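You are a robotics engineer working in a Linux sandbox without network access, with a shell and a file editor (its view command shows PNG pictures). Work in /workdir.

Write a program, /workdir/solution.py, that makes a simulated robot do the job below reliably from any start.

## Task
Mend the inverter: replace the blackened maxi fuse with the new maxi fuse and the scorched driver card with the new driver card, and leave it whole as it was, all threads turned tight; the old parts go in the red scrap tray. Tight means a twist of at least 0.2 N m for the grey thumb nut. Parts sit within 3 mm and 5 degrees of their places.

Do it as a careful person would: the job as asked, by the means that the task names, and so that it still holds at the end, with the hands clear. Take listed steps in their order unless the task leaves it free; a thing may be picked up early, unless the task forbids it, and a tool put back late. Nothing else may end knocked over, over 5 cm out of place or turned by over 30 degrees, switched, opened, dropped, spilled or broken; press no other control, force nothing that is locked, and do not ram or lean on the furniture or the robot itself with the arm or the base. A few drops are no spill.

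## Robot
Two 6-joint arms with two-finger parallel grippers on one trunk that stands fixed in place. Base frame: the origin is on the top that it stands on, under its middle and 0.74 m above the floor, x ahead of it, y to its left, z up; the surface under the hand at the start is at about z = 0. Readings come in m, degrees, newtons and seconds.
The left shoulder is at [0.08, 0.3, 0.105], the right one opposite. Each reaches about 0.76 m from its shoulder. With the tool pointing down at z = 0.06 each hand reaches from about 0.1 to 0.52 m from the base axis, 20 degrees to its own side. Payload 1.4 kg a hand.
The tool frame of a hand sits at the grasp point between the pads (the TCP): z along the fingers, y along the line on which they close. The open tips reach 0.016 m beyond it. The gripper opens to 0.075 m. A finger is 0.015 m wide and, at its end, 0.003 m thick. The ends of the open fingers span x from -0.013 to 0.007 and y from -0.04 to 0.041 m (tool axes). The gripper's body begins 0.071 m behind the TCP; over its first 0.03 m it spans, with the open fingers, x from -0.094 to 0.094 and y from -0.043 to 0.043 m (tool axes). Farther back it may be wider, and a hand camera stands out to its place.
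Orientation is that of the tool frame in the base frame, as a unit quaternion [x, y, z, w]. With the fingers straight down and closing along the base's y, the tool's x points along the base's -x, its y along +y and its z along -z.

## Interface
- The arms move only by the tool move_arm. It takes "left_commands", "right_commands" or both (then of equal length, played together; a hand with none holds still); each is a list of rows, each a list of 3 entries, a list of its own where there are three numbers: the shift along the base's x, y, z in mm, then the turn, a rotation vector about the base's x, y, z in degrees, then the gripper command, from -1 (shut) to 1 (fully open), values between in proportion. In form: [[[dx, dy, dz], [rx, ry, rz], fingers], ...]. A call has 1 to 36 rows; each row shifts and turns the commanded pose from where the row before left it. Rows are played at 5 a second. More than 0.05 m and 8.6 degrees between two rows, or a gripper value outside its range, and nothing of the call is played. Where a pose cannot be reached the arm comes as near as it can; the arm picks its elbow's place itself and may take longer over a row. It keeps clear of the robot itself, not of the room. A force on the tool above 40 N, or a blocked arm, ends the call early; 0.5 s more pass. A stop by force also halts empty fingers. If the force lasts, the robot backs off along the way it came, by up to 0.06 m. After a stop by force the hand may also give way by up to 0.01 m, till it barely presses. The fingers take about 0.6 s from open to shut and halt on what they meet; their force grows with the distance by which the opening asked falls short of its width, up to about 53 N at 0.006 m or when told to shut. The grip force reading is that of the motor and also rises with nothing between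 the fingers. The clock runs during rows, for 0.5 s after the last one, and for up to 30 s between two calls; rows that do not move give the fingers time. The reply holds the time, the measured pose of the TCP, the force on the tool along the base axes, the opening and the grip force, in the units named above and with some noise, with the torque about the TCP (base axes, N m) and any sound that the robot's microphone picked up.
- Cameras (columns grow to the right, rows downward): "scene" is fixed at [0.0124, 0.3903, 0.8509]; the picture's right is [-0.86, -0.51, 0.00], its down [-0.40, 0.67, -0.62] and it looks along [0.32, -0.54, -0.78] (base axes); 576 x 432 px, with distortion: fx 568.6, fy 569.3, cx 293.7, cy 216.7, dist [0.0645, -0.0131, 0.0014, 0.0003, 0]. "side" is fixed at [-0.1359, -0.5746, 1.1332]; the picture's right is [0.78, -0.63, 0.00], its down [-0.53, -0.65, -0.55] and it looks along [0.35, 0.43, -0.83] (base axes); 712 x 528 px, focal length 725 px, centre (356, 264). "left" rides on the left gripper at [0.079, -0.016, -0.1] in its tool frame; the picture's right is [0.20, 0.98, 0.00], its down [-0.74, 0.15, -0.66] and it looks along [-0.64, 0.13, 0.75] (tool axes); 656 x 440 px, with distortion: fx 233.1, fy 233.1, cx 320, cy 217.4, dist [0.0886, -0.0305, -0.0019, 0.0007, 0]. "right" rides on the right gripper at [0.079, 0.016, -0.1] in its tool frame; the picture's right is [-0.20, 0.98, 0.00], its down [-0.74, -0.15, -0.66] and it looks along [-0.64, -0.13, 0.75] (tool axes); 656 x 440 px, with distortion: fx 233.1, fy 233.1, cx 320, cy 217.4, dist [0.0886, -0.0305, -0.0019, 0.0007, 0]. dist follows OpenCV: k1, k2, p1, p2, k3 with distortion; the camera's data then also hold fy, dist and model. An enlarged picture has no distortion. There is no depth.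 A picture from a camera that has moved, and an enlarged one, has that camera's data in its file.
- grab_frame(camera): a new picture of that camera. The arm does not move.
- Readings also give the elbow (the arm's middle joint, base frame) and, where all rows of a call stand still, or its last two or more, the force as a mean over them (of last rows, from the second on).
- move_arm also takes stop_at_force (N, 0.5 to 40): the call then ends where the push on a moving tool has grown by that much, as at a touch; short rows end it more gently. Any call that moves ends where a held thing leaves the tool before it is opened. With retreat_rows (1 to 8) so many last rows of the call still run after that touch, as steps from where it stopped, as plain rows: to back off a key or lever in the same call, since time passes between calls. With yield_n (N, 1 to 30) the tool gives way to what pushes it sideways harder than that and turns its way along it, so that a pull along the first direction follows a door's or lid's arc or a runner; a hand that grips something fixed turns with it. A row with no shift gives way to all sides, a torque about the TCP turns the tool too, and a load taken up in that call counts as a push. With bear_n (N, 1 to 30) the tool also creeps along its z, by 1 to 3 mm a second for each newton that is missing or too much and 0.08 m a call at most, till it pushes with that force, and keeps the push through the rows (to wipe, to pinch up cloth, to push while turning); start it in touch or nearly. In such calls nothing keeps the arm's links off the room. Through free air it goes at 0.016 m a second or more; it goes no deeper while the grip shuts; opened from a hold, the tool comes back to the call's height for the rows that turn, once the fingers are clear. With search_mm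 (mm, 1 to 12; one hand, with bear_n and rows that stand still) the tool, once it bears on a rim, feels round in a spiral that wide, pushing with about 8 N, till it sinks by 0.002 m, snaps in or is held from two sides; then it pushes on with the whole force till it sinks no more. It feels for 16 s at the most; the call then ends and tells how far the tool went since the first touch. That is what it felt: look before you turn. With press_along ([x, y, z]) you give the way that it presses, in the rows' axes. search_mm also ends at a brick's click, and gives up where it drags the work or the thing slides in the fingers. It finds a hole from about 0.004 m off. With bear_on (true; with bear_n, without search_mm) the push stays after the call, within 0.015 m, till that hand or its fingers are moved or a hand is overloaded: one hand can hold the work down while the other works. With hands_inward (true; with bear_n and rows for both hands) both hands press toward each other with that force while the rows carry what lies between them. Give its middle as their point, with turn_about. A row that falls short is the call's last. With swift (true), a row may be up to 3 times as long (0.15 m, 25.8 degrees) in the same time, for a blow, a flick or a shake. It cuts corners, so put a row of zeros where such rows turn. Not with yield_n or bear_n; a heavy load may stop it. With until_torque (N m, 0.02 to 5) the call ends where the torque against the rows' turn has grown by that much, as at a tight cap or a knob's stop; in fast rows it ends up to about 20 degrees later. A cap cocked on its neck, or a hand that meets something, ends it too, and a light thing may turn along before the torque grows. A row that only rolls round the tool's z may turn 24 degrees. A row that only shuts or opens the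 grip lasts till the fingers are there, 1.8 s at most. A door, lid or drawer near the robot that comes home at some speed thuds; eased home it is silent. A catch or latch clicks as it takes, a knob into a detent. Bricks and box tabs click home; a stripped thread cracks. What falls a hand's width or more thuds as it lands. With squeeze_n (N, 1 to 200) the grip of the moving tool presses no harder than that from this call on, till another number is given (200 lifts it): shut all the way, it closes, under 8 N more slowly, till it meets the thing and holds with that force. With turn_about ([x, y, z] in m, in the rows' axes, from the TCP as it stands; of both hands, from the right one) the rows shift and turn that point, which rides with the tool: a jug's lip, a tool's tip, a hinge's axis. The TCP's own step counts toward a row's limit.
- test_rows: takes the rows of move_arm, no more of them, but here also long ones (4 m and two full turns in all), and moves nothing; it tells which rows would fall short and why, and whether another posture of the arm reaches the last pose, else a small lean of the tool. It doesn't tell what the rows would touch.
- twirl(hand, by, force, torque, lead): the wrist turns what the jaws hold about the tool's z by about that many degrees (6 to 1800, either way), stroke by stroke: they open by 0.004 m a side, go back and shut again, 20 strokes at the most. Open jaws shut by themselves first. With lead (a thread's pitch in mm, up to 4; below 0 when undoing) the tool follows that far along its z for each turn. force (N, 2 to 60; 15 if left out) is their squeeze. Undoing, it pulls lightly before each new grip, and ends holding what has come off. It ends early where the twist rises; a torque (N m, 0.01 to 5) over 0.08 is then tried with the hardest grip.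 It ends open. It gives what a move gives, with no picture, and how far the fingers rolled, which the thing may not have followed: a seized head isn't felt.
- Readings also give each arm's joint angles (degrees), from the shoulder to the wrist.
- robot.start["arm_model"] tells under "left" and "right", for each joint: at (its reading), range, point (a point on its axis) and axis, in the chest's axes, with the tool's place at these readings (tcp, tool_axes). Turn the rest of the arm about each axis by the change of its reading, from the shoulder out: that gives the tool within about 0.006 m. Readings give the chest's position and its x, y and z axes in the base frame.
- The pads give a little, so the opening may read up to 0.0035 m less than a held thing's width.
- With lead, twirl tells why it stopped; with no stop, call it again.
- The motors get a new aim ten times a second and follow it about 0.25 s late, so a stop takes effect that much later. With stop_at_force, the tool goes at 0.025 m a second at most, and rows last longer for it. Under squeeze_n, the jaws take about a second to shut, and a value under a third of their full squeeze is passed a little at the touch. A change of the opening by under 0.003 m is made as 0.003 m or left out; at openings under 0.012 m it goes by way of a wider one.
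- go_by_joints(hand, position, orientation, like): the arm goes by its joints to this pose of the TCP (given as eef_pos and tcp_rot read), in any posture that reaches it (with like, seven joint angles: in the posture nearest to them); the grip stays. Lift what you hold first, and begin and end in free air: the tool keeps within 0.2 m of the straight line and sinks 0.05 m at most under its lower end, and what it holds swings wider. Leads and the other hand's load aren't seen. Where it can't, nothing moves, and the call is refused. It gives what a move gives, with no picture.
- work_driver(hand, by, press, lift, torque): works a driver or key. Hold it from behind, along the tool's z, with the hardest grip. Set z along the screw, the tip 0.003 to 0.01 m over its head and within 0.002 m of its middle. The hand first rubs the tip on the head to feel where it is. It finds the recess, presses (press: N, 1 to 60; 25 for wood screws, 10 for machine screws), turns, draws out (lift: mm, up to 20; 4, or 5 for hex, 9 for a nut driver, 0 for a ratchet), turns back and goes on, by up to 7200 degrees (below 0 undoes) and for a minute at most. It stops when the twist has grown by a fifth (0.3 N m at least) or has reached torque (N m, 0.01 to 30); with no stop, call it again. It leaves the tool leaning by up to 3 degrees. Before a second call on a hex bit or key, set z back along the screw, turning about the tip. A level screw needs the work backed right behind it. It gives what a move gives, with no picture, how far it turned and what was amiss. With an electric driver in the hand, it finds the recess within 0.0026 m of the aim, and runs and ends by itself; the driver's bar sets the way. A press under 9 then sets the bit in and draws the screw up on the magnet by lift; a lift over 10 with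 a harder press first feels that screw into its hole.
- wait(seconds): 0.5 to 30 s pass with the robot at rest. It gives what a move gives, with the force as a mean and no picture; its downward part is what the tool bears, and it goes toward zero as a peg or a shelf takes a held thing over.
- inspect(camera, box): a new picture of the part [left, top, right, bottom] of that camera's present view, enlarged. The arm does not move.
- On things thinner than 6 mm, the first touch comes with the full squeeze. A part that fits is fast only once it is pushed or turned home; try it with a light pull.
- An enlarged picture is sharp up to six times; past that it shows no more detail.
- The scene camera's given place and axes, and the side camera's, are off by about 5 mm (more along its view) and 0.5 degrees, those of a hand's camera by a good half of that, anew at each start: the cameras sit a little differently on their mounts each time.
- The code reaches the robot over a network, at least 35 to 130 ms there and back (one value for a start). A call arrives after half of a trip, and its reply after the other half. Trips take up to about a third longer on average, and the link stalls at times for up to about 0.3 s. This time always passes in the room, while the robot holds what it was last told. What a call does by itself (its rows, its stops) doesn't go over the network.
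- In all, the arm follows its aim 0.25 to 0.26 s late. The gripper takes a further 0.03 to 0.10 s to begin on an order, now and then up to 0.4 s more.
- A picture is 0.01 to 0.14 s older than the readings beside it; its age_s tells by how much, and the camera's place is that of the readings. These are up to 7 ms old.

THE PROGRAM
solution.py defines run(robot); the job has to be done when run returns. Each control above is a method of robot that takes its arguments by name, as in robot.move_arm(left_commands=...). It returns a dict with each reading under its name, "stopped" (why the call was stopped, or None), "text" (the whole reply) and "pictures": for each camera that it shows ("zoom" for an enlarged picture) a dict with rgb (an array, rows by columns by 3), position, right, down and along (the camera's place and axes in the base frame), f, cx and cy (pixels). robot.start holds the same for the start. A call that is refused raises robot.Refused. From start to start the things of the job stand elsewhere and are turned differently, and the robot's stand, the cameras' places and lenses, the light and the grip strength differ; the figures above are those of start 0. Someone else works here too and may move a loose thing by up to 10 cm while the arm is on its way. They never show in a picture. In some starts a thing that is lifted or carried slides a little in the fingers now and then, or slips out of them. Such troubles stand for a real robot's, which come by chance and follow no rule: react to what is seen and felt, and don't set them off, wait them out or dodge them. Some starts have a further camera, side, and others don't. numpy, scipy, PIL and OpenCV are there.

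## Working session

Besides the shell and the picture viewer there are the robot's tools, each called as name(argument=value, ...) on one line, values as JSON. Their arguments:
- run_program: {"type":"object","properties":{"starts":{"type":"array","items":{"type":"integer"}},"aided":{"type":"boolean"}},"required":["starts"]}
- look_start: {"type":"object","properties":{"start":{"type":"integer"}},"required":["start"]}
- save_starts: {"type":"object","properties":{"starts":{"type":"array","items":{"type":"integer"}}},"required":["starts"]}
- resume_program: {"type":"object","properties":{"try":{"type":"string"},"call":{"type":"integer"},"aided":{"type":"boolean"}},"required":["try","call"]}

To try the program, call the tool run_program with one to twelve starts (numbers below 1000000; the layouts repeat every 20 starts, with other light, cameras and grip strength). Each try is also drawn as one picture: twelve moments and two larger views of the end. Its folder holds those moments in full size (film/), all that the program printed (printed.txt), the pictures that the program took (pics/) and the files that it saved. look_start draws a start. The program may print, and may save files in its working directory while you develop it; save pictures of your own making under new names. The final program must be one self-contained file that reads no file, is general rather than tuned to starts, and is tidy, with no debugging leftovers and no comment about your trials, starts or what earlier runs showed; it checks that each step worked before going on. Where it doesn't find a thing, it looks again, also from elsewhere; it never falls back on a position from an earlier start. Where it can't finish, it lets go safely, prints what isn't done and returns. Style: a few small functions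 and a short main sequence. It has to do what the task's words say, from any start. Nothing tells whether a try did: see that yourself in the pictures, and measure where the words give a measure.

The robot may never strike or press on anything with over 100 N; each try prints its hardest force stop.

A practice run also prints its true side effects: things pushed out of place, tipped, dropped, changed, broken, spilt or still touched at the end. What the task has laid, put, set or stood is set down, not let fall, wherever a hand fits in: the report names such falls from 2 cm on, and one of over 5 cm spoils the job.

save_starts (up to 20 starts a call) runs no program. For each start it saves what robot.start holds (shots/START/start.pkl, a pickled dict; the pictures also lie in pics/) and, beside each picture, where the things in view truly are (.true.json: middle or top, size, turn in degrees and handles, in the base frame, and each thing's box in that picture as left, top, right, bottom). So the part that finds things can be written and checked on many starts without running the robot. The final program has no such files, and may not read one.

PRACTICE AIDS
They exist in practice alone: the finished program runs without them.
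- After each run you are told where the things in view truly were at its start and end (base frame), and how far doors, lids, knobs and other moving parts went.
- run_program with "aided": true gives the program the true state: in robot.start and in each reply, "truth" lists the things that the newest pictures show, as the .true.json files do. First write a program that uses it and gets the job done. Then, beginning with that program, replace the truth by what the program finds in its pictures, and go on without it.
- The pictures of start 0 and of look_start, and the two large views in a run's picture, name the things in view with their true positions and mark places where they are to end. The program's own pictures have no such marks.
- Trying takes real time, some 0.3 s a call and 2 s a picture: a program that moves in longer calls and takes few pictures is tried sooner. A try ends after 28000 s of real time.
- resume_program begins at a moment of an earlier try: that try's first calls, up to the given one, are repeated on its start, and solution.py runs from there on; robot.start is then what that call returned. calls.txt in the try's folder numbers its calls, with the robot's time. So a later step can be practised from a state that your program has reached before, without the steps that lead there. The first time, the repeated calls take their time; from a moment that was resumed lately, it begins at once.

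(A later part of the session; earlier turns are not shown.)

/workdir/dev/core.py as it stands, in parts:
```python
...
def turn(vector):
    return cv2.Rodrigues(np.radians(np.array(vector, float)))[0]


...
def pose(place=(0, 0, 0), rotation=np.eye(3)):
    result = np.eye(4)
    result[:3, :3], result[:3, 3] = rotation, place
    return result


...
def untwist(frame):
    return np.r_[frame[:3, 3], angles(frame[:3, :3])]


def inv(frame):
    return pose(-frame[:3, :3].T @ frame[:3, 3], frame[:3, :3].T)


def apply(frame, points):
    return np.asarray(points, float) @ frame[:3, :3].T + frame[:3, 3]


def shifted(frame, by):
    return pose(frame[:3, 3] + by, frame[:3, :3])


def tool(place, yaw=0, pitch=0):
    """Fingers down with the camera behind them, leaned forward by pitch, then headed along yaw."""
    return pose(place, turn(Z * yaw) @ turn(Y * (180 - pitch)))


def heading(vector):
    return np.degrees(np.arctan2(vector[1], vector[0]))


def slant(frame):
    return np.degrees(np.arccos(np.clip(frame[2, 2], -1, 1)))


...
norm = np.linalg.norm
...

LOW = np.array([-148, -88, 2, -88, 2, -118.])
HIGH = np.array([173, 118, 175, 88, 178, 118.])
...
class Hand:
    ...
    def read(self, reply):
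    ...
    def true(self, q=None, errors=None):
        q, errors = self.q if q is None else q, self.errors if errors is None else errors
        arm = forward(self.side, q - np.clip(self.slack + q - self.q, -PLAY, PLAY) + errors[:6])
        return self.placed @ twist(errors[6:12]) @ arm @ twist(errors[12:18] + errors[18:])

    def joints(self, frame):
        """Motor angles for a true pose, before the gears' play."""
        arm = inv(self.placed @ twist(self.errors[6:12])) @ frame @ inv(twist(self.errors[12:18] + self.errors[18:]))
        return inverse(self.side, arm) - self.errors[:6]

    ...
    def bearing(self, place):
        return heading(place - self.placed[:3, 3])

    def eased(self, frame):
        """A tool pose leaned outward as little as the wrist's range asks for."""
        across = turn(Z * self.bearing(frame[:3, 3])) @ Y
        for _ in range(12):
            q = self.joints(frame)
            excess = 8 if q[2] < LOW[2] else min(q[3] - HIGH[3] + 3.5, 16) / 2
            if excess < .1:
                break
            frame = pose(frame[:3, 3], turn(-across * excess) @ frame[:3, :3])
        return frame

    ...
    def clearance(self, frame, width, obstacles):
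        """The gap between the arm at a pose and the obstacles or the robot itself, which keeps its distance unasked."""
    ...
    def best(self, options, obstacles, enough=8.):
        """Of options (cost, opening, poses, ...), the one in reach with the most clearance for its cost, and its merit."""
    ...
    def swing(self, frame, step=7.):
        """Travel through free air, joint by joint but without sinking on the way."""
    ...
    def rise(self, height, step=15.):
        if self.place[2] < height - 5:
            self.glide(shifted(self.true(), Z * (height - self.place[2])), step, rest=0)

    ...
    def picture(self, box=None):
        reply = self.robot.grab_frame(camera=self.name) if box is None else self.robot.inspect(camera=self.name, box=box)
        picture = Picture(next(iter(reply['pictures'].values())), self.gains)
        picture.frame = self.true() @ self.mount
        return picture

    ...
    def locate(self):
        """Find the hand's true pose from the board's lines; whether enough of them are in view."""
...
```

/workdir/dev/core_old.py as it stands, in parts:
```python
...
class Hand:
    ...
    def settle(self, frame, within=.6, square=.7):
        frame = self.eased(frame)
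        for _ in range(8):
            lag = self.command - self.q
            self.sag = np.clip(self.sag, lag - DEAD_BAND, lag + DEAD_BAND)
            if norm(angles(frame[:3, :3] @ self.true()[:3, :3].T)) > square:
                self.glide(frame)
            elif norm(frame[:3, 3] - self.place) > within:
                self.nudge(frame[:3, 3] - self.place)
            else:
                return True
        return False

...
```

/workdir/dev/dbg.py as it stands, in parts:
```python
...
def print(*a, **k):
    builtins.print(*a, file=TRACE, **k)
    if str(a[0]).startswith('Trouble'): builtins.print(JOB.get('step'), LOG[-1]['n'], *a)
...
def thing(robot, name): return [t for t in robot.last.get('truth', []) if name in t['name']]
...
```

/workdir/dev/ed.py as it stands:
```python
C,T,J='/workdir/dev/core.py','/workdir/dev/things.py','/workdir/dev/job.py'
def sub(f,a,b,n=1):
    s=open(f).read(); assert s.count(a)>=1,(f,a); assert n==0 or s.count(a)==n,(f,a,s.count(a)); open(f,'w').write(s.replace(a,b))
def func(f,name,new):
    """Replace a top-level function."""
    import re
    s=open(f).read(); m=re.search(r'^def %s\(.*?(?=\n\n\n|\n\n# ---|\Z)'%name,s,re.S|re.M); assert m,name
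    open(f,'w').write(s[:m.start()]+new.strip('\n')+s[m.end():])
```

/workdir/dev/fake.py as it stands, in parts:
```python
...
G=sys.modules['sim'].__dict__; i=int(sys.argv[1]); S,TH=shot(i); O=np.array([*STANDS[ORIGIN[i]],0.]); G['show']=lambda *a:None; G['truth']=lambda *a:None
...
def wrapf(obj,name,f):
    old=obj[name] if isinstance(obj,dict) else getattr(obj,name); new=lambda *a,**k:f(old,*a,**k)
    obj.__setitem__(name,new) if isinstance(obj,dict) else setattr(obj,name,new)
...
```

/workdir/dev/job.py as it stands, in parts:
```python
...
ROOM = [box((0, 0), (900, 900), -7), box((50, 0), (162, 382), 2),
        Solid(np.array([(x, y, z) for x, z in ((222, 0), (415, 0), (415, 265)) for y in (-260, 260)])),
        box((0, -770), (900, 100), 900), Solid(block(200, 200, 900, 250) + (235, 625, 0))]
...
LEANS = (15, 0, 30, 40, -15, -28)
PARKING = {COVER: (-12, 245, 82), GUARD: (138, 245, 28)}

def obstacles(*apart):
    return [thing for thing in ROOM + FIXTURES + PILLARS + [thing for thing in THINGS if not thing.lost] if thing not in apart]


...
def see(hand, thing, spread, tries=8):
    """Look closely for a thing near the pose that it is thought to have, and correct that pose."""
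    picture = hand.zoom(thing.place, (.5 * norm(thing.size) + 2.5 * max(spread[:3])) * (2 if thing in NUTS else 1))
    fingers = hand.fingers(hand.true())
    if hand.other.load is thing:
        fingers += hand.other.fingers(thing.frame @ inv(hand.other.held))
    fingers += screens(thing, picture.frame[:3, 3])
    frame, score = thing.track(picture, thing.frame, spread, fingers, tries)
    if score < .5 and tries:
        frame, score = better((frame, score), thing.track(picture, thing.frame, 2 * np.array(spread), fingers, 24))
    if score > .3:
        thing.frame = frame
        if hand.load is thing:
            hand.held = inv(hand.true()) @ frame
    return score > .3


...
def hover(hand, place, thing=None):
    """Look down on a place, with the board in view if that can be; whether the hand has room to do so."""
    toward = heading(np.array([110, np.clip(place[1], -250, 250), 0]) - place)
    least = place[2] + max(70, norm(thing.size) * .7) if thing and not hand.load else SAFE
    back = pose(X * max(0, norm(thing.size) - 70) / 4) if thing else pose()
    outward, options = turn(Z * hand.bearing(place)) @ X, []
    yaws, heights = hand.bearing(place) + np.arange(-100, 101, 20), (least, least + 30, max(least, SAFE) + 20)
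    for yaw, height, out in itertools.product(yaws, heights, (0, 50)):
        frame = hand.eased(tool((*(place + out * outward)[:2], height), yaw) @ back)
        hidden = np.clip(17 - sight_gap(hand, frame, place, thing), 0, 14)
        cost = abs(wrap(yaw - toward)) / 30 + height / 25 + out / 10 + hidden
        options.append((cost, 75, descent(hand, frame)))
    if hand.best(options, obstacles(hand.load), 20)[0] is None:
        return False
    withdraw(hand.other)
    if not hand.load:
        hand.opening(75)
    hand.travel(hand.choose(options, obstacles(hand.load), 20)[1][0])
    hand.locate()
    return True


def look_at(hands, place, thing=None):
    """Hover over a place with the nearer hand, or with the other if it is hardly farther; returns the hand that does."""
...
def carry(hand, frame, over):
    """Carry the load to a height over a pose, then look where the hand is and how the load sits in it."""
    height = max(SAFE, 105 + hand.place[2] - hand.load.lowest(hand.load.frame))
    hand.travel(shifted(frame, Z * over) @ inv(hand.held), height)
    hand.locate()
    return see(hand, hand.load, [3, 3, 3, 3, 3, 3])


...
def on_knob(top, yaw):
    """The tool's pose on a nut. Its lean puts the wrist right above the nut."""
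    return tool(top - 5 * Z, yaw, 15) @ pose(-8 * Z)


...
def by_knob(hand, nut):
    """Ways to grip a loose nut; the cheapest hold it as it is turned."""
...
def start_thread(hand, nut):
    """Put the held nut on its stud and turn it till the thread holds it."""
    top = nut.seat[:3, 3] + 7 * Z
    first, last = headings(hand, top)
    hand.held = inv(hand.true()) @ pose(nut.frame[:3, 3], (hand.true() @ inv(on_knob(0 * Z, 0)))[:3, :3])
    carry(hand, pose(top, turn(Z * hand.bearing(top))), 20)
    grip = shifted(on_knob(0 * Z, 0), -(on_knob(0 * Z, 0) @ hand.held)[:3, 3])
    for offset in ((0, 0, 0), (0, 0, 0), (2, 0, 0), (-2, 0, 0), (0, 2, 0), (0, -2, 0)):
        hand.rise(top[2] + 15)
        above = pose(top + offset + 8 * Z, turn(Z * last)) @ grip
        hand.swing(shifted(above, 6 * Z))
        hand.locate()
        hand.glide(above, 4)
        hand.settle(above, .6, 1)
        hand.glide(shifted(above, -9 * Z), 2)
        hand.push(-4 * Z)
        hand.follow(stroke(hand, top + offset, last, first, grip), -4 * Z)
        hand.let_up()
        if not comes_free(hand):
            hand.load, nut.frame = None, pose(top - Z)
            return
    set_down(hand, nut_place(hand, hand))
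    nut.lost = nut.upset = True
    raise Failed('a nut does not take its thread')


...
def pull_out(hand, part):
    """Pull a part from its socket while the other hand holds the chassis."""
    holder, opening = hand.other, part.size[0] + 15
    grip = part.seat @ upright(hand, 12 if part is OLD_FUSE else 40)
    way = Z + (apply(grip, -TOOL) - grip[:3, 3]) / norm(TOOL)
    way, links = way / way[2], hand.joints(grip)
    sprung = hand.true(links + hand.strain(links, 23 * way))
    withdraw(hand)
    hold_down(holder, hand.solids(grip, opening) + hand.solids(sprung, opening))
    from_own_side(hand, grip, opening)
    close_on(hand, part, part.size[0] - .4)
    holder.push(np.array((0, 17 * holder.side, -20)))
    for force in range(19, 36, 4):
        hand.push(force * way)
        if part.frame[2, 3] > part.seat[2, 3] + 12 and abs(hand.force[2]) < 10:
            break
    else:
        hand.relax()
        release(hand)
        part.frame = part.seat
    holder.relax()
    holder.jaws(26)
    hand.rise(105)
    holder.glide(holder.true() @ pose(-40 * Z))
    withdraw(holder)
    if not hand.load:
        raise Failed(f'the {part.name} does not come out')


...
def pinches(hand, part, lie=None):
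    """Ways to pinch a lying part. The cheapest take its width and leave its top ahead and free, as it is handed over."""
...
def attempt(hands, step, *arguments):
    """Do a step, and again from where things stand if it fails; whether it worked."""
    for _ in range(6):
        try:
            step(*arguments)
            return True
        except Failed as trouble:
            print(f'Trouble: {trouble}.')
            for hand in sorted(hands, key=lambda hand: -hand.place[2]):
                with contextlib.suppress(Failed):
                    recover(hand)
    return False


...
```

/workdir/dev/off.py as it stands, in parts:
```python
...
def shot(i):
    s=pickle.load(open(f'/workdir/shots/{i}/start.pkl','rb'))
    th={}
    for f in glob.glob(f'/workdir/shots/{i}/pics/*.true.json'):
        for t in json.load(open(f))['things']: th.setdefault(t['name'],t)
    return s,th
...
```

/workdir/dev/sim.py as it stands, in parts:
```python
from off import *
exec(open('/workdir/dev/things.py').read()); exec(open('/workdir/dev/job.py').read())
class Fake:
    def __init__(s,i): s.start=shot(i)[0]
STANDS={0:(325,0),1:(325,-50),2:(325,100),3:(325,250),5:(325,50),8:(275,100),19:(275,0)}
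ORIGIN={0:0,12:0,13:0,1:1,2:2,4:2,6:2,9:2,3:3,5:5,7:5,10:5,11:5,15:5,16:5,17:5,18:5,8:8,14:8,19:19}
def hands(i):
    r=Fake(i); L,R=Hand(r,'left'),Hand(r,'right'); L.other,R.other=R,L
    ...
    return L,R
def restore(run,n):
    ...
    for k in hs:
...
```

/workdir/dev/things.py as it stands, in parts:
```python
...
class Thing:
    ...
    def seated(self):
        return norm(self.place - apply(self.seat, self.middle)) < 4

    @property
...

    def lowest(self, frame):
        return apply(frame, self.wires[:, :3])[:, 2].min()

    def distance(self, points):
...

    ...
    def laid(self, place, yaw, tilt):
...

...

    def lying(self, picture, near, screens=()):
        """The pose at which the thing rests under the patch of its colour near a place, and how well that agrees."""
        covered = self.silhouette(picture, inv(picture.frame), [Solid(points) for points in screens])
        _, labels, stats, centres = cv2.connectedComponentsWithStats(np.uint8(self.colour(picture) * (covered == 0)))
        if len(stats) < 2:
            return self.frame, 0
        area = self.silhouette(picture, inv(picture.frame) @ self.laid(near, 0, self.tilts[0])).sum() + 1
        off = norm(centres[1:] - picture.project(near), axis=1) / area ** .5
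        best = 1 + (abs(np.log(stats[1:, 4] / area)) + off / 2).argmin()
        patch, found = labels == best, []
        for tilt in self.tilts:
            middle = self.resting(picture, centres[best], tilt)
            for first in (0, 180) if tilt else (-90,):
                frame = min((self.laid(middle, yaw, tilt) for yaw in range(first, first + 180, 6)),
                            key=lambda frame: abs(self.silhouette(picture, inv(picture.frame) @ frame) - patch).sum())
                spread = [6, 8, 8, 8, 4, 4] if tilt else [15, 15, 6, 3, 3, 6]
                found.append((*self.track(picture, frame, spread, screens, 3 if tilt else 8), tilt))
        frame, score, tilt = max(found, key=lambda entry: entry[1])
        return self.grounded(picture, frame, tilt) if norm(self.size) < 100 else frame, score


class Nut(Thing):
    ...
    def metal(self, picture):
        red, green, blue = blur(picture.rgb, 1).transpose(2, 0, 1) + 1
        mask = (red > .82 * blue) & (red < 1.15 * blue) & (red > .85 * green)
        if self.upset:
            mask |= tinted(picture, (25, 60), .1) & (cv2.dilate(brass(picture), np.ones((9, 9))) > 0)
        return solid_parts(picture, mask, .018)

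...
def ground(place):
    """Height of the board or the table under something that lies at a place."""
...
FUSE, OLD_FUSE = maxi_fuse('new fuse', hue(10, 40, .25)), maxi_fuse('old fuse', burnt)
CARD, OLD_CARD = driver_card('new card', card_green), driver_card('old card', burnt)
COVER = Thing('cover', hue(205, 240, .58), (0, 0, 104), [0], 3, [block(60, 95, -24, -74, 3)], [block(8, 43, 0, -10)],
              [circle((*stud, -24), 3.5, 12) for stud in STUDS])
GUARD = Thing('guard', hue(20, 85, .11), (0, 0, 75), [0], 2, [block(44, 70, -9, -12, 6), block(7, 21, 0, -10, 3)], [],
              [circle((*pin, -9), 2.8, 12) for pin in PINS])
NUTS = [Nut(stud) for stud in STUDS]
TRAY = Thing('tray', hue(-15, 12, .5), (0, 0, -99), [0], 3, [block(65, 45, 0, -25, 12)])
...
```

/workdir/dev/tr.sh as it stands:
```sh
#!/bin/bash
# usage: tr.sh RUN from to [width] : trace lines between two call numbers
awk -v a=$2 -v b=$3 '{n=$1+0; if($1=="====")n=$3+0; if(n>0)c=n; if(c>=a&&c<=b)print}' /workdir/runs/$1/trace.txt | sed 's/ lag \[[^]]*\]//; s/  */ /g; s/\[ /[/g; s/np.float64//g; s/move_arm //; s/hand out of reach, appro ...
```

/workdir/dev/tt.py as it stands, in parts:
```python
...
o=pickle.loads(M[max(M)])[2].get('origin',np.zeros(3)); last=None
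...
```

```bash
cd /workdir && export PYTHONPATH=$PYTHONPATH:/workdir/dev; dev/tr.sh 037_start109 505 540 170 | head -34; python3 dev/tt.py 037_start109 "new maxi" 500 545 | head; dev/tr.sh 037_start102 684 735 170 | head -48;
```

```text
505 fix l 133 [1. 0.2 0.8 -0.1 0.1 -0.2]
506 seen old fuse 0.51 [44.4 -165.8 56.2 -4.8 28.6 35.6] change [0.4 -0.8 -0.6] [3.7 0.8 2.2]
508 settle True l p[41.6 -162.1 59.3] e[0.5 0.5 0. ][-0. -0.6 0. ] F [9.3 -6. 1.2] w 8.2 51.4
509 glide l p[42.1 -166. 43.8] e[1. -3.4 3.5][-0.9 -0.6 -0.3] F [0.9 -0.8 2. ] w 8.2 50.6
510 jaws 26 l p[42.2 -166.5 42.8] F [2.2 -1.1 2.1] w 26.2 0.1
511 glide l p[42.9 -169.5 140.5] e[0.7 -3. 2.5][-1.2 -1.1 -0.2] F [-8.8 5.2 -3.9] w 26.2 0.1
chose gap 20.0 cost 5.8 75 yaw 9 pitch 8 [58.9 -185.4 138. ] 
512 travel l p[57.7 -185.4 139.1] e[-1.2 0. 1.1][-0.3 -0.5 -0.5] F [-7.1 7.7 -4. ] w 75.1 0.1
513 fix l 133 [-0.6 1.3 0.7 -0.3 -0.2 -0.2]
514 covered 807 l p[58.2 -184.2 138.2] F [-7.1 7.7 -4. ] w 75.1 0.1
==== mark 514 step 9 fit the new fuse t=809
chose gap 4.2 cost 4.6 47.5 yaw 4 pitch -30 [-229.7 -126.8 13. ] (33.5,)
516 travel l p[-230.1 -129.2 43.7] e[-0.4 -2.3 0.6][0. -0.1 -0. ] F [0.6 -0.2 2.4] w 46.9 0.0
517 fix l 92 [1.5 -0.1 -1.7 0.4 -0.4 -0.4]
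518 seen new fuse 0.83 [-249.2 -143.4 4.7 71.1 -65.3 73.9] change [-1.6 1.3 -0.2] [-1.5 -0. 1.1]
519 glide l p[-231.1 -125.8 30.5] e[0.3 -0.6 -0.4][-0. -0.3 -0.1] F [0.8 -1. 1.8] w 46.9 0.1
519 settle True l p[-231.1 -125.8 30.5] e[0.3 -0.6 -0.4][-0. -0.3 -0.1] F [0.8 -1. 1.8] w 46.9 0.1
520 glide l p[-231. -125.2 16.4] e[0.4 -0. 3.5][-0.3 0.2 0.3] F [0. 0.2 5.4] w 46.9 0.0
521 jaws 0 l p[-231.9 -124.4 16.1] F [1.1 1.2 5.1] w 0.0 39.2
Trouble: the fingers have missed the new fuse.
524 jaws 14 l p[-232. -123.6 17.1] F [0.1 1.3 0.6] w 13.9 0.0
525 glide l p[-230.6 -125. 133.7] e[1.4 -1.4 -4.3][-0.4 0. -0.1] F [-0.2 -0.4 -2.3] w 13.9 0.0
526 travel l p[-71.2 286. 152.2] e[2.1 1. 2.2][0.1 -0. -0. ] F [3.7 0.3 2.6] w 13.9 0.1
chose gap 20.0 cost 7.3 75 yaw 28 pitch 0 [-250.2 -132.8 158. ] 
527 travel r p[-252.3 -135.5 157.7] e[-2.2 -2.7 -0.3][-0.1 0.8 0. ] F [-0.2 -5.6 -3.8] w 74.8 0.0
528 fix r 81 [-0.5 0.1 -0.4 0. 0. 0.1]
529 seen new fuse 0.74 [-253.9 -141.9 4.5 107.2 -33.7 106.6] change [-12.5 -3. 10.7] [107.2 -33.7 106.6]
chose gap 5.2 cost 3.4 43.2 yaw -35 pitch -22 [-251.2 -143.8 14.5] ((28.8),)
531 travel r p[-252.3 -144.5 43. ] e[-1.1 -0.7 -1.5][-0.4 -0.1 -0.2] F [0.3 0.4 2.3] w 42.8 0.1
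532 fix r 68 [1.8 -1.6 0.3 0. -0.4 -0.1]
533 seen new fuse 0.91 [-255. -142.9 7.9 103.5 -30.8 108.6] change [-1.2 -1. 2.8] [-3.3 -2. 0.2]
534 glide r p[-252.6 -146.2 33.7] e[-0.2 -1.4 -1.5][-0.5 -0. 0.1] F [-2.1 1.4 2.1] w 42.8 0.0
535 settle True r p[-252.8 -144.9 35.7] e[-0.4 -0.1 0.4][0.2 -0.3 0.3] F [1.8 -0.5 -2.4] w 42.8 0.0
536 glide r p[-253.5 -147. 19.9] e[-1.1 -2.2 2.6][-0.3 0.5 -0.2] F [-0.3 -4.2 6.9] w 42.5 0.0
500 move_arm ('new maxi fuse', [-249, -130, 5], 4, 90)
521 move_arm ('new maxi fuse', [-268, -134, 5], 55, 90)
537 move_arm ('new maxi fuse', [-268, -133, 5], 55, 90)
538 move_arm ('new maxi fuse', [-267, -134, 33], 55, 90)
539 move_arm ('new maxi fuse', [-267, -133, 122], 55, 90)
540 move_arm ('new maxi fuse', [-60, -322, 118], 83, 80)
541 move_arm ('new maxi fuse', [-60, -322, 27], 82, 93)
544 move_arm ('new maxi fuse', [-66, -321, 26], 82, 94)
545 move_arm ('new maxi fuse', [-66, -321, 29], 82, 93)
684 settle True r p[-21.1 -28.5 93.1] e[0.4 0.7 -0.1][-0. 0.2 0.3] F [-0.8 -1.2 -3.7] w 26.7 0.1
685 glide r p[-23. -29.2 62. ] e[-1.5 -0.1 0.9][-0.2 0.2 0. ] F [0.4 -0.6 1.7] w 26.7 0.1
689 settle True r p[-21.1 -29.4 60.8] e[0.4 -0.3 -0.4][-0.3 0.3 -0.6] F [-1.4 -4.3 -2.5] w 26.7 0.0
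690 jaws 0 r p[-21.7 -29. 60.8] F [-1.4 -4.8 -0.6] w 11.3 58.0
691 push [0 -17 -20] l p[-51.9 86.2 75.7] F [-0.5 17. 20. ] w 9.6 58.4
692 !! stopped in row 4 (right hand): the held thing left the tool; the commanded pose is now the measured one
Trouble: the old card has slipped from the fingers.
695 jaws 14 r p[7.4 1.3 154.4] F [0.2 -0.1 -0.8] w 13.9 0.1
697 jaws 24 l p[-52.4 87.9 78.3] F [-1.3 1.6 0.4] w 23.5 0.1
698 glide l p[-46.1 90.6 137.4] e[6.3 2.7 -0.6][-0.2 -1.2 0.6] F [-2.6 -2.4 -2.9] w 23.5 0.1
699 travel r p[-69.4 -440.1 149.2] e[1.2 -0.1 -0.8][0.1 0.1 0.1] F [4.8 0.1 3. ] w 13.9 0.1
chose gap 20.0 cost 18.7 75 yaw 5 pitch 0 [9.9 9.8 112.9] 
701 travel l p[11.2 9.8 116.2] e[1.4 0.1 3.3][-0.1 -0.4 0.2] F [1.8 2. 2.9] w 75.1 0.1
702 fix l 181 [-1.1 0.9 -0. -0.1 -0.1 0.1]
703 seen old card 0.35 [-30.1 -33.6 16.4 111.7 -5.1 -139.6] change [-24.3 -43.9 16. ] [111.7 -5.1 -139.6]
chose gap 20.0 cost 18.6 75 yaw -3 pitch 0 [-14.4 -34.1 112.9] 
706 travel l p[-12.5 -34.5 112.6] e[1.9 -0.4 -0.3][0.1 -0.1 0.2] F [4.1 -4.5 2.4] w 75.1 0.2
707 fix l 223 [-0.3 -0.4 0.7 0.1 0. 0.2]
708 seen old card 0.21 [-15.9 -24.9 19.5 -97.5 1.4 151.3] change [13.1 9. 16. ] [-97.5 1.4 151.3]
708 seen old card 0.71 [-22.6 -23.9 64.1 0.3 1.1 0. ] change [-1.5 0.2 3.1] [0.3 1.1 0. ]
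chose gap 20.0 cost 18.5 75 yaw 1 pitch 0 [-0.9 -17.3 112.9] 
712 travel l p[-1.1 -17.4 110.3] e[-0.3 -0.1 -2.6][0.3 0.2 0.3] F [6.2 -4.1 2.7] w 75.1 0.1
713 fix l 186 [0.2 0.4 -0. -0.1 0. -0.2]
714 seen old card 0.13 [-15.6 -26.4 16.2 112.5 -6.2 -138.6] change [0.9 -9.7 16. ] [112.5 -6.2 -138.6]
714 seen old card 0.65 [-22.5 -23.8 63.6 0.8 -5.1 0.2] change [0.4 0.4 2.7] [0.8 -5.1 0.2]
chose gap 20.0 cost 5.3 75 yaw 18 pitch 0 [-21.1 -23.6 117.7] 
717 travel l p[-21.5 -23.4 115.7] e[-0.4 0.2 -2. ][0.1 0.2 0.1] F [4.3 -2.6 3.1] w 75.1 0.0
718 fix l 181 [0. 0.1 -0.6 0.1 -0.1 -0. ]
719 seen old card 0.11 [-17.2 -22.6 19.8 -94.5 -12.4 151.3] change [18.2 2.7 -18.8] [-94.5 -12.4 151.3]
719 seen old card 0.69 [-24.5 -24.1 66.7 0.5 1. 0.1] change [-3.2 0. 5.7] [0.5 1. 0.1]
721 travel l p[-82. 284.4 152.4] e[-0.9 -0.6 2.4][0.3 0. 0.1] F [3.7 0.2 4.1] w 75.1 0.1
chose gap 6.0 cost 0.0 64.0 yaw -25 pitch 35 [-30.3 -21.4 71.3] ((49.6),)
723 travel r p[-29.9 -20.6 103.2] e[0.4 0.7 2. ][0.1 -0.2 0.3] F [-2.9 -7.7 -2.7] w 63.8 0.1
724 fix r 173 [-0.5 -0.1 1. 0.1 -0.5 0.1]
725 seen old card 0.59 [-24.2 -22.2 64.9 0.1 -0.9 0.7] change [0.8 1.8 -1.7] [-0.3 -1.9 0.6]
726 glide r p[-29.4 -19.3 90.6] e[0.2 0.4 3.1][0.1 0. 0.2] F [-0.3 0.2 2.7] w 63.8 0.1
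728 settle True r p[-29.2 -19.4 87.5] e[0.4 0.3 -0.1][-0. 0.1 0.1] F [0.8 -0.8 2.3] w 63.8 0.2
729 glide r p[-28.9 -19. 70.5] e[0.6 0.7 1. ][0.2 0. 0.1] F [3.5 6.5 1.9] w 63.8 0.0
730 jaws 0 r p[-28.9 -18.8 70.5] F [3. 6.9 2.8] w 48.1 57.7
731 glide r p[-28.9 -18.9 74.3] e[-0.1 -0.1 -26.2][-1.8 1. -0.3] F [-0.8 -4.7 -12.3] w 48.1 56.8
==== mark 731 discard t=1066
chose gap 20.0 cost 5.7 75 yaw -5 pitch 5 [56.3 -172.9 138. ] 
732 !! heard: pop
733 travel r p[58.4 -177.8 133.3] e[2.1 -4.9 -4.7][-0.5 0.7 -0.3] F [7.7 5.2 3.2] w 47.8 56.3
734 fix r 147 [-1.1 -0.8 -0.3 0.1 -0.3 0.2]
735 seen tray 0.84 [57.1 -173.6 32.5 -1.2 0.3 -87.8] change [0.7 -0.8 1.6] [-0.1 0.3 0.1]
chose gap 8.0 cost 12.1 65.80000000000001 yaw 31 pitch 30 [54.2 -200.6 58.3] 
```

```bash
cd /workdir && export PYTHONPATH=$PYTHONPATH:/workdir/dev; for f in core things job; do cp dev/$f.py /tmp/${f}_037.py; done
python3 - <<'E'
from ed import *
sub(C,"LOW = np.array([-148, -88, 2, -88, 2, -118.])","LOW = np.array([-148, -88, 27, -88, 2, -118.])  # the elbow keeps well short of straight")
sub(C,'''"""A tool pose leaned outward as little as the wrist's range asks for."""''','''"""A tool pose leaned outward as little as the ranges of the elbow and the wrist ask for."""''')
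sub(C,"            excess = 8 if q[2] < LOW[2] else min(q[3] - HIGH[3] + 3.5, 16) / 2\n","            excess = min(max((LOW[2] + 4 - q[2]) / 5, (q[3] - HIGH[3] + 3.5) / 2), 8)\n")
sub(T,'''        return norm(self.place - apply(self.seat, self.middle)) < 4
''','''        return self.over_seat and slant(self.frame) < 15 and self.frame[2, 3] < self.seat[2, 3] + 12
''')
sub(J,'''    holder, opening = hand.other, part.size[0] + 15
''','''    holder, opening, part.frame = hand.other, part.size[0] + 15, part.seat
''')
sub(J,'''    hand.locate()
    hand.swing(on_knob(top + 24 * Z, yaw))
    hand.locate()
''','''    hand.locate()
    for height, end in ((40, 2 * hand.bearing(top) - yaw), (24, yaw)):
        hand.swing(on_knob(top + height * Z, end))
        hand.locate()
''')
E
sed -n 30,80p dev/fake.py; grep -n "seated" dev/*.py | cut -c1-120
```

```text
    old(h,w)
wrapf(Hand,'jaws',jaws)
def close(old,h,t,w,*a): R.block[h.name]=w-.8; old(h,t,w,*a)
wrapf(G,'close_on',close)
def free(old,h):
    was=h.true(); ok=h.load is None; ok and old(h); return ok
wrapf(G,'comes_free',free)
Thing.track=lambda t,p,f,*a,**k:(f,.9)
def lying(t,p,near,*a):
    n={FUSE:'new maxi fuse',CARD:'new driver card',TRAY:'red scrap tray'}.get(t)
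    if n is None or hasattr(t,'was'): return t.frame,.9
    T=TH[n]; c=1000*np.array(T.get('centre',T.get('top')))-O; c[2]=ground(c)+t.height
    if norm((c-near)[:2])>40: return t.frame,0
    t.was=1; return t.laid(c,T['yaw']+(0 if t is TRAY else -90),t.tilts[0]),.9
Thing.lying=lying
def sight(old,hands,t):
    n={FUSE:'new maxi fuse',CARD:'new driver card',TRAY:'red scrap tray'}.get(t)
    for k,p in enumerate(old(hands,t)):
        if k>1: break
    T=TH[n]; c=1000*np.array(T.get('centre',T.get('top')))-O; c[2]=ground(c)+t.height; yield c
wrapf(G,'sightings',sight)
def att(old,hands,step,*a):
    t=time.time(); n=R.n; ok=old(hands,step,*a); print(step.__name__,ok,R.n-n,'%.1fs'%(time.time()-t),end=' | '); return ok
wrapf(G,'attempt',att)
G['run'](R)
dev/job.py:641:    if part.seated:
dev/things.py:28:    def seated(self):
```

```bash
cd /workdir && export PYTHONPATH=$PYTHONPATH:/workdir/dev; python3 - <<'E'
from ed import *
sub(T,'''    def lowest(self, frame):
''','''    def seen_at(self, frame, eye, spread):
        """Take note that a picture shows it at a pose, which was expected within some spread of the one it has."""
        self.frame = frame

    def lowest(self, frame):
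''')
sub(T,'''    def lying(self, picture, near, screens=()):
        frame, score = super()''','''    def seen_at(self, frame, eye, spread):
        """Its outline tells its direction well, its distance poorly and its lean not at all."""
        place, axes = apply(frame, self.middle), self.frame[:3, :3] * spread[:3]
        doubt, blurred = axes @ axes.T, 4 * (place - eye) / norm(place - eye)
        gain = doubt @ np.linalg.inv(doubt + np.outer(blurred, blurred) + np.eye(3) / 4)
        self.frame = shifted(self.frame, gain @ (place - self.place))

    def lying(self, picture, near, screens=()):
        frame, score = super()''')
sub(T,"(red < 1.15 * blue) & (red > .85 * green)","(red < 1.1 * blue + 7) & (red > .85 * green)")
sub(J,'''        thing.frame = frame
        if hand.load is thing:
            hand.held = inv(hand.true()) @ frame
''','''        thing.seen_at(frame, picture.frame[:3, 3], spread)
        if hand.load is thing:
            hand.held = inv(hand.true()) @ thing.frame
''')
sub(J,"return see(hand, hand.load, [3, 3, 3, 3, 3, 3])","see(hand, hand.load, [2, 2, 4, 3, 3, 3] if hand.load in NUTS else [3] * 6)")
sub(J,'''    carry(hand, pose(top, turn(Z * hand.bearing(top))), 20)
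    grip = shifted(on_knob(0 * Z, 0), -(on_knob(0 * Z, 0) @ hand.held)[:3, 3])
    for offset in ((0, 0, 0), (0, 0, 0), (2, 0, 0), (-2, 0, 0), (0, 2, 0), (0, -2, 0)):
        hand.rise(top[2] + 15)
''','''    for offset in TRIES:
        carry(hand, pose(top, turn(Z * hand.bearing(top))), 20)
        grip = shifted(on_knob(0 * Z, 0), -(on_knob(0 * Z, 0) @ hand.held)[:3, 3])
''')
sub(J,'''    for offset in ((0, 0, 0), (0, 0, 0), (2, 0, 0), (-2, 0, 0), (0, 2, 0), (0, -2, 0)):
''','''    for offset in TRIES:
''')
sub(J,'''PARKING = {''','''TRIES = ((0, 0, 0), (0, 0, 0), (2, 0, 0), (-2, 0, 0), (0, 2, 0), (0, -2, 0))
PARKING = {''')
sub(J,"    for _ in range(6):\n        try:","    for _ in range(8):\n        try:")
E
grep -n "carry(" dev/job.py; (for i in 0 1 2 3 4 5 6 7 8 9; do echo -n "$i: "; python3 dev/fake.py $i 2>&1 | tr '\n' ' ' | sed 's/[a-z_]* True [0-9]* [0-9.]*s | //g' | cut -c1-300; echo; done > /tmp/fa.txt &  for i in 10 11 12 13 14 15 16 17 18 19; do echo -n "$i: "; python3 dev/fake.py $i 2>&1 | tr '\n' ' ' | sed 's/[a-z_]* True [0-9]* [0-9.]*s | //g' | cut -c1-300; echo; done > /tmp/fb.txt; wait); cat /tmp/fa.txt /tmp/fb.txt | grep -v '^$'
```

```text
232:def carry(hand, frame, over):
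243:    carry(hand, frame, 16)
420:        carry(hand, pose(top, turn(Z * hand.bearing(top))), 20)
531:    carry(hand, thing.seat, height)
758:    carry(hand, part.seat, 30)
0: The inverter is mended. 
1: The inverter is mended. 
2: The inverter is mended. 
3: The inverter is mended. 
4: Trouble: the right hand has no room. Trouble: the right hand has no room. Trouble: the right hand has no room. Trouble: the right hand has no room. Trouble: the right hand has no room. Trouble: the right hand has no room. Trouble: the right hand has no room. Trouble: the right hand has no room. fit_
5: The inverter is mended. 
6: The inverter is mended. 
7: The inverter is mended. 
8: The inverter is mended. 
9: The inverter is mended. 
10: The inverter is mended. 
11: The inverter is mended. 
12: The inverter is mended. 
13: The inverter is mended. 
14: The inverter is mended. 
15: The inverter is mended. 
16: The inverter is mended. 
17: The inverter is mended. 
18: The inverter is mended. 
19: The inverter is mended. 
```

```bash
cd /workdir && export PYTHONPATH=$PYTHONPATH:/workdir/dev; cat > /tmp/fk.py <<'E'
import sys,traceback
src=open('/workdir/dev/fake.py').read().replace("G['run'](R)","")
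exec(src)
def ch(old,h,o,*a):
    try: r=old(h,o,*a)
    except Failed:
        print('NO ROOM',[f.name for f in traceback.extract_stack()][-6:-2],[(t.name,t.place) for t in (FUSE,CARD)]); raise SystemExit
    print(' ',traceback.extract_stack()[-3].name,h.name,r[1][0][:3,3],'q',h.joints(r[1][0]))
    return r
wrapf(Hand,'choose',ch)
G['run'](R)
E
python3 /tmp/fk.py 4 2>&1 | tail -12 | cut -c1-250
```

```text
  discard left [  33.8 -170.2   43.3] q [ 61.2  58.2  40.5  77.4 121.3  11.9]
  hover left [  24. -188.  138.] q [49.1 42.5 43.9 77.7 88.7 55.4]
scrap True 26 0.6s |   take right [-176.3 -206.4   17. ] q [ 54.4  -9.  138.2  50.8  90.   88.6]
  part_place right [-162.9 -229.8   20. ] q [ 52.2  -4.3 133.4  50.9  90.   37.7]
  take right [-172.4 -232.3   16.1] q [ 78.7 -27.5 152.4  38.2 121.1  59.4]
  hand_over right [-145.5 -149.   120. ] q [ 41.  -31.9 146.9  17.2  39.  -35.2]
  hand_over left [-147.1 -119.1  123.8] q [ 65.6 -28.8 152.7  -1.5  65.7 -97.8]
fit_new True 44 2.3s |   hold_down left [-51.   90.6  79.6] q [ 13.7 -13.7 128.3  56.2  56.1 -73.7]
  hover right [  24. -188.  138.] q [32.3 26.6 68.6 84.6 90.  35.8]
  discard right [  12.3 -216.1   50.4] q [ 17.9   6.8 120.3  33.3  52.7 -18.8]
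  hover right [  24. -188.  138.] q [32.3 26.6 68.6 84.6 90.  35.8]
scrap True 24 0.5s | NO ROOM ['fit_new', 'pick_up', 'take_somehow', 'take'] [('new fuse', array([-23.5,  30. ,  43.3])), ('new card', array([-197. , -308. ,    4.9]))]
```

```bash
cd /workdir && export PYTHONPATH=$PYTHONPATH:/workdir/dev; for r in 034_start4 033_start64; do awk '/step 11 /{on=1} /hand_over/{if(on)exit} on' runs/$r/trace.txt | grep "chose\|jaws 0\|seen" | cut -c1-150 | head -8; echo; done; cat > /tmp/l4.py <<'E'
from sim import *
np.set_printoptions(precision=0,suppress=True,linewidth=200)
L,R=hands(4); S,TH=shot(4); O=np.array([325,100,0.]); T=TH['new driver card']; c=1000*np.array(T['centre'])-O; c[2]=ground(c)+CARD.height
CARD.frame=CARD.laid(c,T['yaw']-90,-80); FUSE.frame=FUSE.seat; TRAY.frame=pose((24,-188,33)); COVER.frame=pose(PARKING[COVER]); GUARD.frame=pose(PARKING[GUARD])
for h in (L,R):
    foot=h.placed[:3,3]; aside=max(0,h.side*foot[1]+(440 if h.side>0 else 285)); place=foot+(max(205**2-aside**2,70**2)**.5,-h.side*aside,45); h.q=h.joints(h.eased(tool(place,h.bearing(place),10)))
for low in (2,27):
  LOW[2]=low
  for h in (R,L):
    print(low,h.name,h.best(pinches(h,CARD),obstacles(CARD),6)[1])
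    if low==2:
      for cost,w,fr,_ in pinches(h,CARD):
        room=[h.room(f) for f in fr]; gap=[h.clearance(f,w,obstacles(CARD)) for f in fr]
        if min(room)>0 and min(gap)>-6: print('  ',round(cost,1),w,'yaw %.0f pitch %.0f'%(heading(fr[0][:3,1])-90,np.degrees(np.arcsin(-fr[0][2,0]))),h.joints(fr[0]),np.array(room),np.array(gap))
E
python3 /tmp/l4.py
```

```text
chose gap 6.0 cost 6.3 23 yaw -246 pitch -15 [-185.4 -291.5   20.6] (9,)
937 seen new card 0.69 [-179.7 -306.6   10.1 -113.8   -2.6 -136. ] change [-2.2 -0.1  2.3] [ 0.2  0.2 -0.4]
946 jaws 0 r p[-186.4 -291.5   24. ] F [-0.3  0.2  4.8] lag [ 0.2  0.6  0.7 -0.9  0.  -0.6] w 7.9 54.0
chose gap 7.0 cost -4.2 25.9 yaw -270 pitch -16 [ -70.1 -307.6   32.5] 
chose gap 20.0 cost 7.3 75 yaw -17 pitch 3 [-164.3 -310.4  158. ] 
958 seen new card 0.84 [-173.4 -329.8    7.8  112.    -6.2  133.9] change [-24.7 -17.6  16. ] [112.   -6.2 133.9]
chose gap 20.0 cost 9.0 75 yaw -15 pitch 0 [-154.  -292.4   74.9] 
962 seen new card 0.77 [-173.9 -329.6    7.9  111.8   -6.8  134.7] change [-0.5  0.3 16. ] [111.8  -6.8 134.7]

chose gap 6.0 cost 6.3 23 yaw -246 pitch -15 [-184.8 -291.9   19.8] (9,)
674 seen new card 0.71 [-178.  -306.4    7.8 -113.6   -2.9 -136. ] change [-1.2  0.5  0.8] [ 0.3 -0.2 -0.3]
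679 jaws 0 r p[-185.5 -293.4   22.1] F [0.6 1.6 5.7] lag [ 0.4  0.8  0.7 -1.3 -1.1 -0.2] w 8.1 54.1
chose gap 7.0 cost -4.4 26.1 yaw -235 pitch -16 [-157.8 -215.7   24.2] 
685 seen new card -0.03 [-146.5 -229.8   23.9 -105.6  -22.  -123.3] change [ 4.  -0.9 -0.5] [-1.1  0.9  7.4]
685 seen new card 0.79 [-148.9 -226.6   23.3 -103.7  -33.3 -109.8] change [ 3.2 -0.9  0.4] [-2.8  6.1 20.4]
chose gap 6.0 cost 0.0 64.0 yaw 15 pitch 35 [-161.1 -234.2   17.4] (np.float64(49.6),)
694 seen new card 0.82 [-146.4 -230.9    9.  -108.7  -13.8 -129. ] change [1.9 0.1 2.1] [-0.3  0.2 -0.4]

2 right -inf
   6.3 23 yaw -247 pitch -15 [ 84.  -8. 141.  60.  97. -28.] [28.  3.  5. 12. 19. 27.] [-4.  7.  7.  5.  0. -3.]
   6.6 23 yaw 73 pitch -30 [ 67.  14. 128.  68.  93.  -5.] [20.  3.  3.  5. 12. 18.] [-4.  0. -3. -4. -5. -4.]
2 left -inf
27 right -inf
27 left -inf
```

```bash
cd /workdir && export PYTHONPATH=$PYTHONPATH:/workdir/dev; cat >> /tmp/l4.py <<'E'
h=R; LOW[2]=27
cost,w,fr,_=[o for o in pinches(h,CARD) if abs(o[0]-6.3)<.01 and h.room(o[2][0])>20][0]
print(untwist(CARD.frame),fr[0][:3,3],[(getattr(o,'name',k),round(h.clearance(fr[0],w,[o]),1)) for k,o in enumerate(obstacles(CARD)) if h.clearance(fr[0],w,[o])<8], h.clearance(fr[0],w,[]))
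print(T)
E
python3 /tmp/l4.py | tail -2 | cut -c1-900; python3 dev/tt.py 034_start4 "new driver" 0 950 | head -3
```

```text
[-213. -309.    8.    2.  -80.    2.] [-211. -310.   20.] [(0, np.float64(-9.0)), (1, np.float64(-9.0)), (2, np.float64(-9.0)), (3, np.float64(-9.0)), (4, np.float64(-9.0)), (5, np.float64(-9.0)), (6, np.float64(-9.0)), (7, np.float64(-9.0)), (8, np.float64(-9.0)), (9, np.float64(-9.0)), (10, np.float64(-9.0)), (11, np.float64(-9.0)), (12, np.float64(-9.0)), (13, np.float64(-9.0)), (14, np.float64(-9.0)), (15, np.float64(-9.0)), (16, np.float64(-9.0)), (17, np.float64(-9.0)), ('new fuse', np.float64(-9.0)), ('old fuse', np.float64(-9.0)), ('old card', np.float64(-9.0)), ('cover', np.float64(-9.0)), ('guard', np.float64(-9.0)), ('tray', np.float64(-9.0)), ('nut', np.float64(-9.0)), ('nut', np.float64(-9.0)), ('nut', np.float64(-9.0)), ('nut', np.float64(-9.0))] -9.045789386001942
{'name': 'new driver card', 'centre': [0.128, -0.208, 0.004], 'size': [0.05, 0.012, 0.04], 'yaw': 93.0, 'tilt': 80, 'foot_top_z': [-0.005, 0.013], 'box': [339, 148, 367, 173]}
1 grab_frame ('ew driver card', [-197, -308, 4], 93, 80)
946 move_arm ('ew driver card', [-192, -312, 6], 113, 90)
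947 move_arm ('ew driver card', [-191, -312, 35], 114, 90)
```

```bash
cd /workdir && export PYTHONPATH=$PYTHONPATH:/workdir/dev; cat > /tmp/mv.py <<'E'
from sim import *
np.set_printoptions(precision=0,suppress=True,linewidth=200)
rng=np.random.default_rng(int(sys.argv[1])); bad=[];n=0
for i in range(int(sys.argv[1]),20,2):
    L,R=hands(i); S,TH=shot(i); O=np.array([*STANDS[ORIGIN[i]],0.])
    for h in (L,R):
        foot=h.placed[:3,3]; aside=max(0,h.side*foot[1]+(440 if h.side>0 else 285)); place=foot+(max(205**2-aside**2,70**2)**.5,-h.side*aside,45); h.q=h.joints(h.eased(tool(place,h.bearing(place),10)))
    COVER.frame=pose(PARKING[COVER]); GUARD.frame=pose(PARKING[GUARD]); T=TH['red scrap tray']; TRAY.frame=pose(np.r_[(1000*np.array(T.get('centre',T.get('top')))-O)[:2],33],turn(Z*T['yaw']))
    for th,name in ((FUSE,'new maxi fuse'),(CARD,'new driver card')):
        FUSE.frame,CARD.frame=FUSE.seat,CARD.seat
        T=TH[name]; c0=1000*np.array(T['centre'])-O; res=''
        for k in range(9):
            while True:
                a=rng.uniform(0,6.28); c=c0+(k>0)*rng.uniform(30,100)*np.array([np.cos(a),np.sin(a),0]); c[2]=ground(c)+th.height
                if k==0 or min(o.distance(c) for o in obstacles(th,*ROOM[:2]))>30 and min(norm((c-h.placed[:3,3])[:2]) for h in (L,R))>85 and norm((c+O)[:2])>85: break
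            th.frame=th.laid(c,T['yaw']+90,th.tilts[0]); m=max(h.best(pinches(h,th),obstacles(th),6)[1] for h in (R,L)); n+=k>0
            res+='.' if m>-99 else 'X'
            if m<-99: bad.append((i,name[-4:],(c+O)[:2],T['yaw']))
        print(i,name[-4:],res,end=' | ')
print(); print(len(bad),n); print(*bad,sep='\n')
E
python3 /tmp/mv.py 0 > /tmp/a.txt & python3 /tmp/mv.py 1 > /tmp/b.txt; wait; cat /tmp/a.txt /tmp/b.txt | cut -c1-700
```

```text
0 fuse ......... | 0 card .......X. | 2 fuse ......... | 2 card ......... | 4 fuse ......... | 4 card .X....... | 6 fuse ......... | 6 card ......... | 8 fuse ......... | 8 card .......X. | 10 fuse ......... | 10 card ......... | 12 fuse ......... | 12 card ......... | 14 fuse ......... | 14 card ......... | 16 fuse ......... | 16 card ......... | 18 fuse ......... | 18 card ......... | 
3 160
(0, 'card', array([ 145., -271.]), 58.0)
(4, 'card', array([ 153., -272.]), 93.0)
(8, 'card', array([  -4., -219.]), -44.0)
1 fuse ......... | 1 card ......... | 3 fuse ......... | 3 card ......... | 5 fuse ......... | 5 card .......X. | 7 fuse ......... | 7 card ......... | 9 fuse ......... | 9 card ......... | 11 fuse ......... | 11 card ......... | 13 fuse ......... | 13 card .X.X..... | 15 fuse ...X..... | 15 card ......... | 17 fuse .....X... | 17 card ......... | 19 fuse ......... | 19 card .X.XXX..X | 
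10 160
(5, 'card', array([ 152., -268.]), 167.0)
(13, 'card', array([ 164., -289.]), -100.0)
(13, 'card', array([ 116., -228.]), -100.0)
(15, 'fuse', array([ 125., -211.]), 87.0)
(17, 'fuse', array([ 109., -204.]), 125.0)
(19, 'card', array([ 173., -283.]), -122.0)
(19, 'card', array([ 150., -317.]), -122.0)
(19, 'card', array([ 117., -228.]), -122.0)
(19, 'card', array([ 143., -271.]), -122.0)
(19, 'card', array([ 172., -325.]), -122.0)
```

```bash
cd /workdir && export PYTHONPATH=$PYTHONPATH:/workdir/dev; sed -i "s/(0 if t is TRAY else -90)/(0 if t is TRAY else 90)/" dev/fake.py; cat > /tmp/mn.py <<'E'
from sim import *
np.set_printoptions(precision=0,suppress=True,linewidth=200)
def park(h):
    foot=h.placed[:3,3]; aside=max(0,h.side*foot[1]+(440 if h.side>0 else 285)); place=foot+(max(205**2-aside**2,70**2)**.5,-h.side*aside,45); h.q=h.joints(h.eased(tool(place,h.bearing(place),10)))
for i in map(int,sys.argv[1:]):
    L,R=hands(i); park(L); park(R); TRAY.frame=pose((40,-200,33)); FUSE.frame,CARD.frame=FUSE.seat,CARD.seat; nut=NUTS[3]
    print('layout',i)
    for x in (250,225,200,175,150,125,100):
        row=''
        for y in range(-200,201,25):
            c=np.array((x,y,0.)); c[2]=ground(c)+8.5; nut.frame=nut.laid(c,0,0)
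            if min(o.distance(c) for o in obstacles(nut,*ROOM[:2]))<14: row+='   .  '; continue
            ms=[h.best(by_knob(h,nut),obstacles(nut),6)[1] for h in (L,R)]
            row+=' %s'%('/'.join('%d'%m if m>-99 else 'X' for m in ms)).rjust(5)
        print(x,row)
E
python3 /tmp/mn.py 2 0 > /tmp/a.txt & python3 /tmp/mn.py 5 3 > /tmp/b.txt; wait; cat /tmp/a.txt /tmp/b.txt | cut -c1-130
```

```text
layout 2
250    .     .     .     .     .     .     .     .     .     .     .     .     .     .     .     .     .  
225    .     .     .     .     .     .     .     .     .     .     .     .     .     .     .     .     .  
200    X/3  -2/3  -4/0  -1/0   0/0   0/0   0/0  4/-2  4/-2  4/-2   4/X   4/X   4/X   4/X   4/X   4/X   4/X
175   -3/3   .     .     0/3   0/0   4/0   4/0   4/0  4/-2  4/-2  3/-2   4/X   4/X   4/X   4/X   3/X   .  
150   -3/4  -1/4  -1/3   0/3   4/4   4/0   4/0   4/0   4/0  4/-3  3/-3   3/X   4/X   4/X   4/X   2/X   .  
125   -3/3  -3/4  -1/4   4/4   4/4   4/4   4/4   4/0   4/0   3/0  4/-3  4/-3   4/X   4/X   4/X   2/X   .  
100    .     .     .     3/4   4/3   3/3   2/1   2/0  2/-5  2/-5  3/-7   4/X   4/X   4/X   4/X   3/X   .  
layout 0
250    .     .     .     .     .     .     .     .     .     .     .     .     .     .     .     .     .  
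225    .     .     .     .     .     .     .     .     .     .     .     .     .     .     .     .     .  
200    X/4   X/4   X/4  -5/4  -2/4  -2/4   0/0   0/0   0/0   0/0   0/0  4/-2  4/-2  4/-2   4/X   4/X   4/X
175    X/3   .     .    -2/3  -3/4   0/4   0/4   0/4   0/0   4/0   4/0   4/0  4/-3  4/-2  4/-2   4/X   .  
150    X/4   X/4   X/3  -3/3   0/4   0/4   0/4   0/4   3/4   3/0   3/0   4/0   4/0  4/-3  4/-3   2/X   .  
125    X/4   X/4   X/4  -1/4  -1/4  -1/4   4/4   3/4   3/4   3/4   3/4  4/-1  4/-1  4/-1  4/-3  2/-3   .  
100    .     .     .    -4/4  -4/4   3/3   3/2   0/2   0/0   2/0   2/1   3/0  4/-5  4/-4  4/-5  3/-3   .  
layout 5
250    .     .     .     .     .     .     .     .     .     .     .     .     .     .     .     .     .  
225    .     .     .     .     .     .     .     .     .     .     .     .     .     .     .     .     .  
200    X/3  -3/3   X/4  -4/4   0/0   0/0   0/0   0/0   0/0  4/-2  4/-2  4/-2   4/X   4/X   4/X   4/X   4/X
175   -4/3   .     .     0/3   0/4   0/4   0/0   4/0   4/0   4/0  4/-3  4/-2  4/-2   4/X   4/X   4/X   .  
150    X/4   X/4   X/3   0/3   0/4   0/4   4/4   4/0   4/0   3/0   4/0  4/-3  4/-3   4/X   4/X   2/X   .  
125    X/4   X/4  -3/4  -1/4   4/4   4/4   4/4   4/4   3/4  3/-1  3/-1  4/-1  4/-3  4/-3   4/X   2/X   .  
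100    .     .     .     0/4   4/3   3/3   2/2   2/0   2/0  2/-5  2/-5  4/-7   4/X   4/X   4/X   3/X   .  
layout 3
250    .     .     .     .     .     .     .     .     .     .     .     .     .     .     .     .     .  
225    .     .     .     .     .     .     .     .     .     .     .     .     .     .     .     .     .  
200  -1/-4   4/X   3/X   3/X   4/X   4/X   4/X   4/X   4/X   4/X   4/X   4/X   4/X   4/X   4/X   4/X   4/X
175    3/0   .     .    3/-3   4/X   4/X   4/X   4/X   4/X   4/X   4/X   4/X   3/X   4/X   4/X   3/X   .  
150    3/0   3/0  4/-3  4/-1   4/X   4/X   4/X   4/X   4/X   4/X   4/X   3/X   3/X   4/X   4/X   2/X   .  
125   3/-4  3/-3   3/0   4/0  4/-4   4/X   4/X   4/X   4/X   4/X   4/X   4/X   4/X   4/X   4/X   2/X   .  
100    .     .     .     3/0  4/-3   4/X   4/X   2/X   2/X   2/X   2/X   4/X   4/X   4/X   4/X   4/X   .  
```

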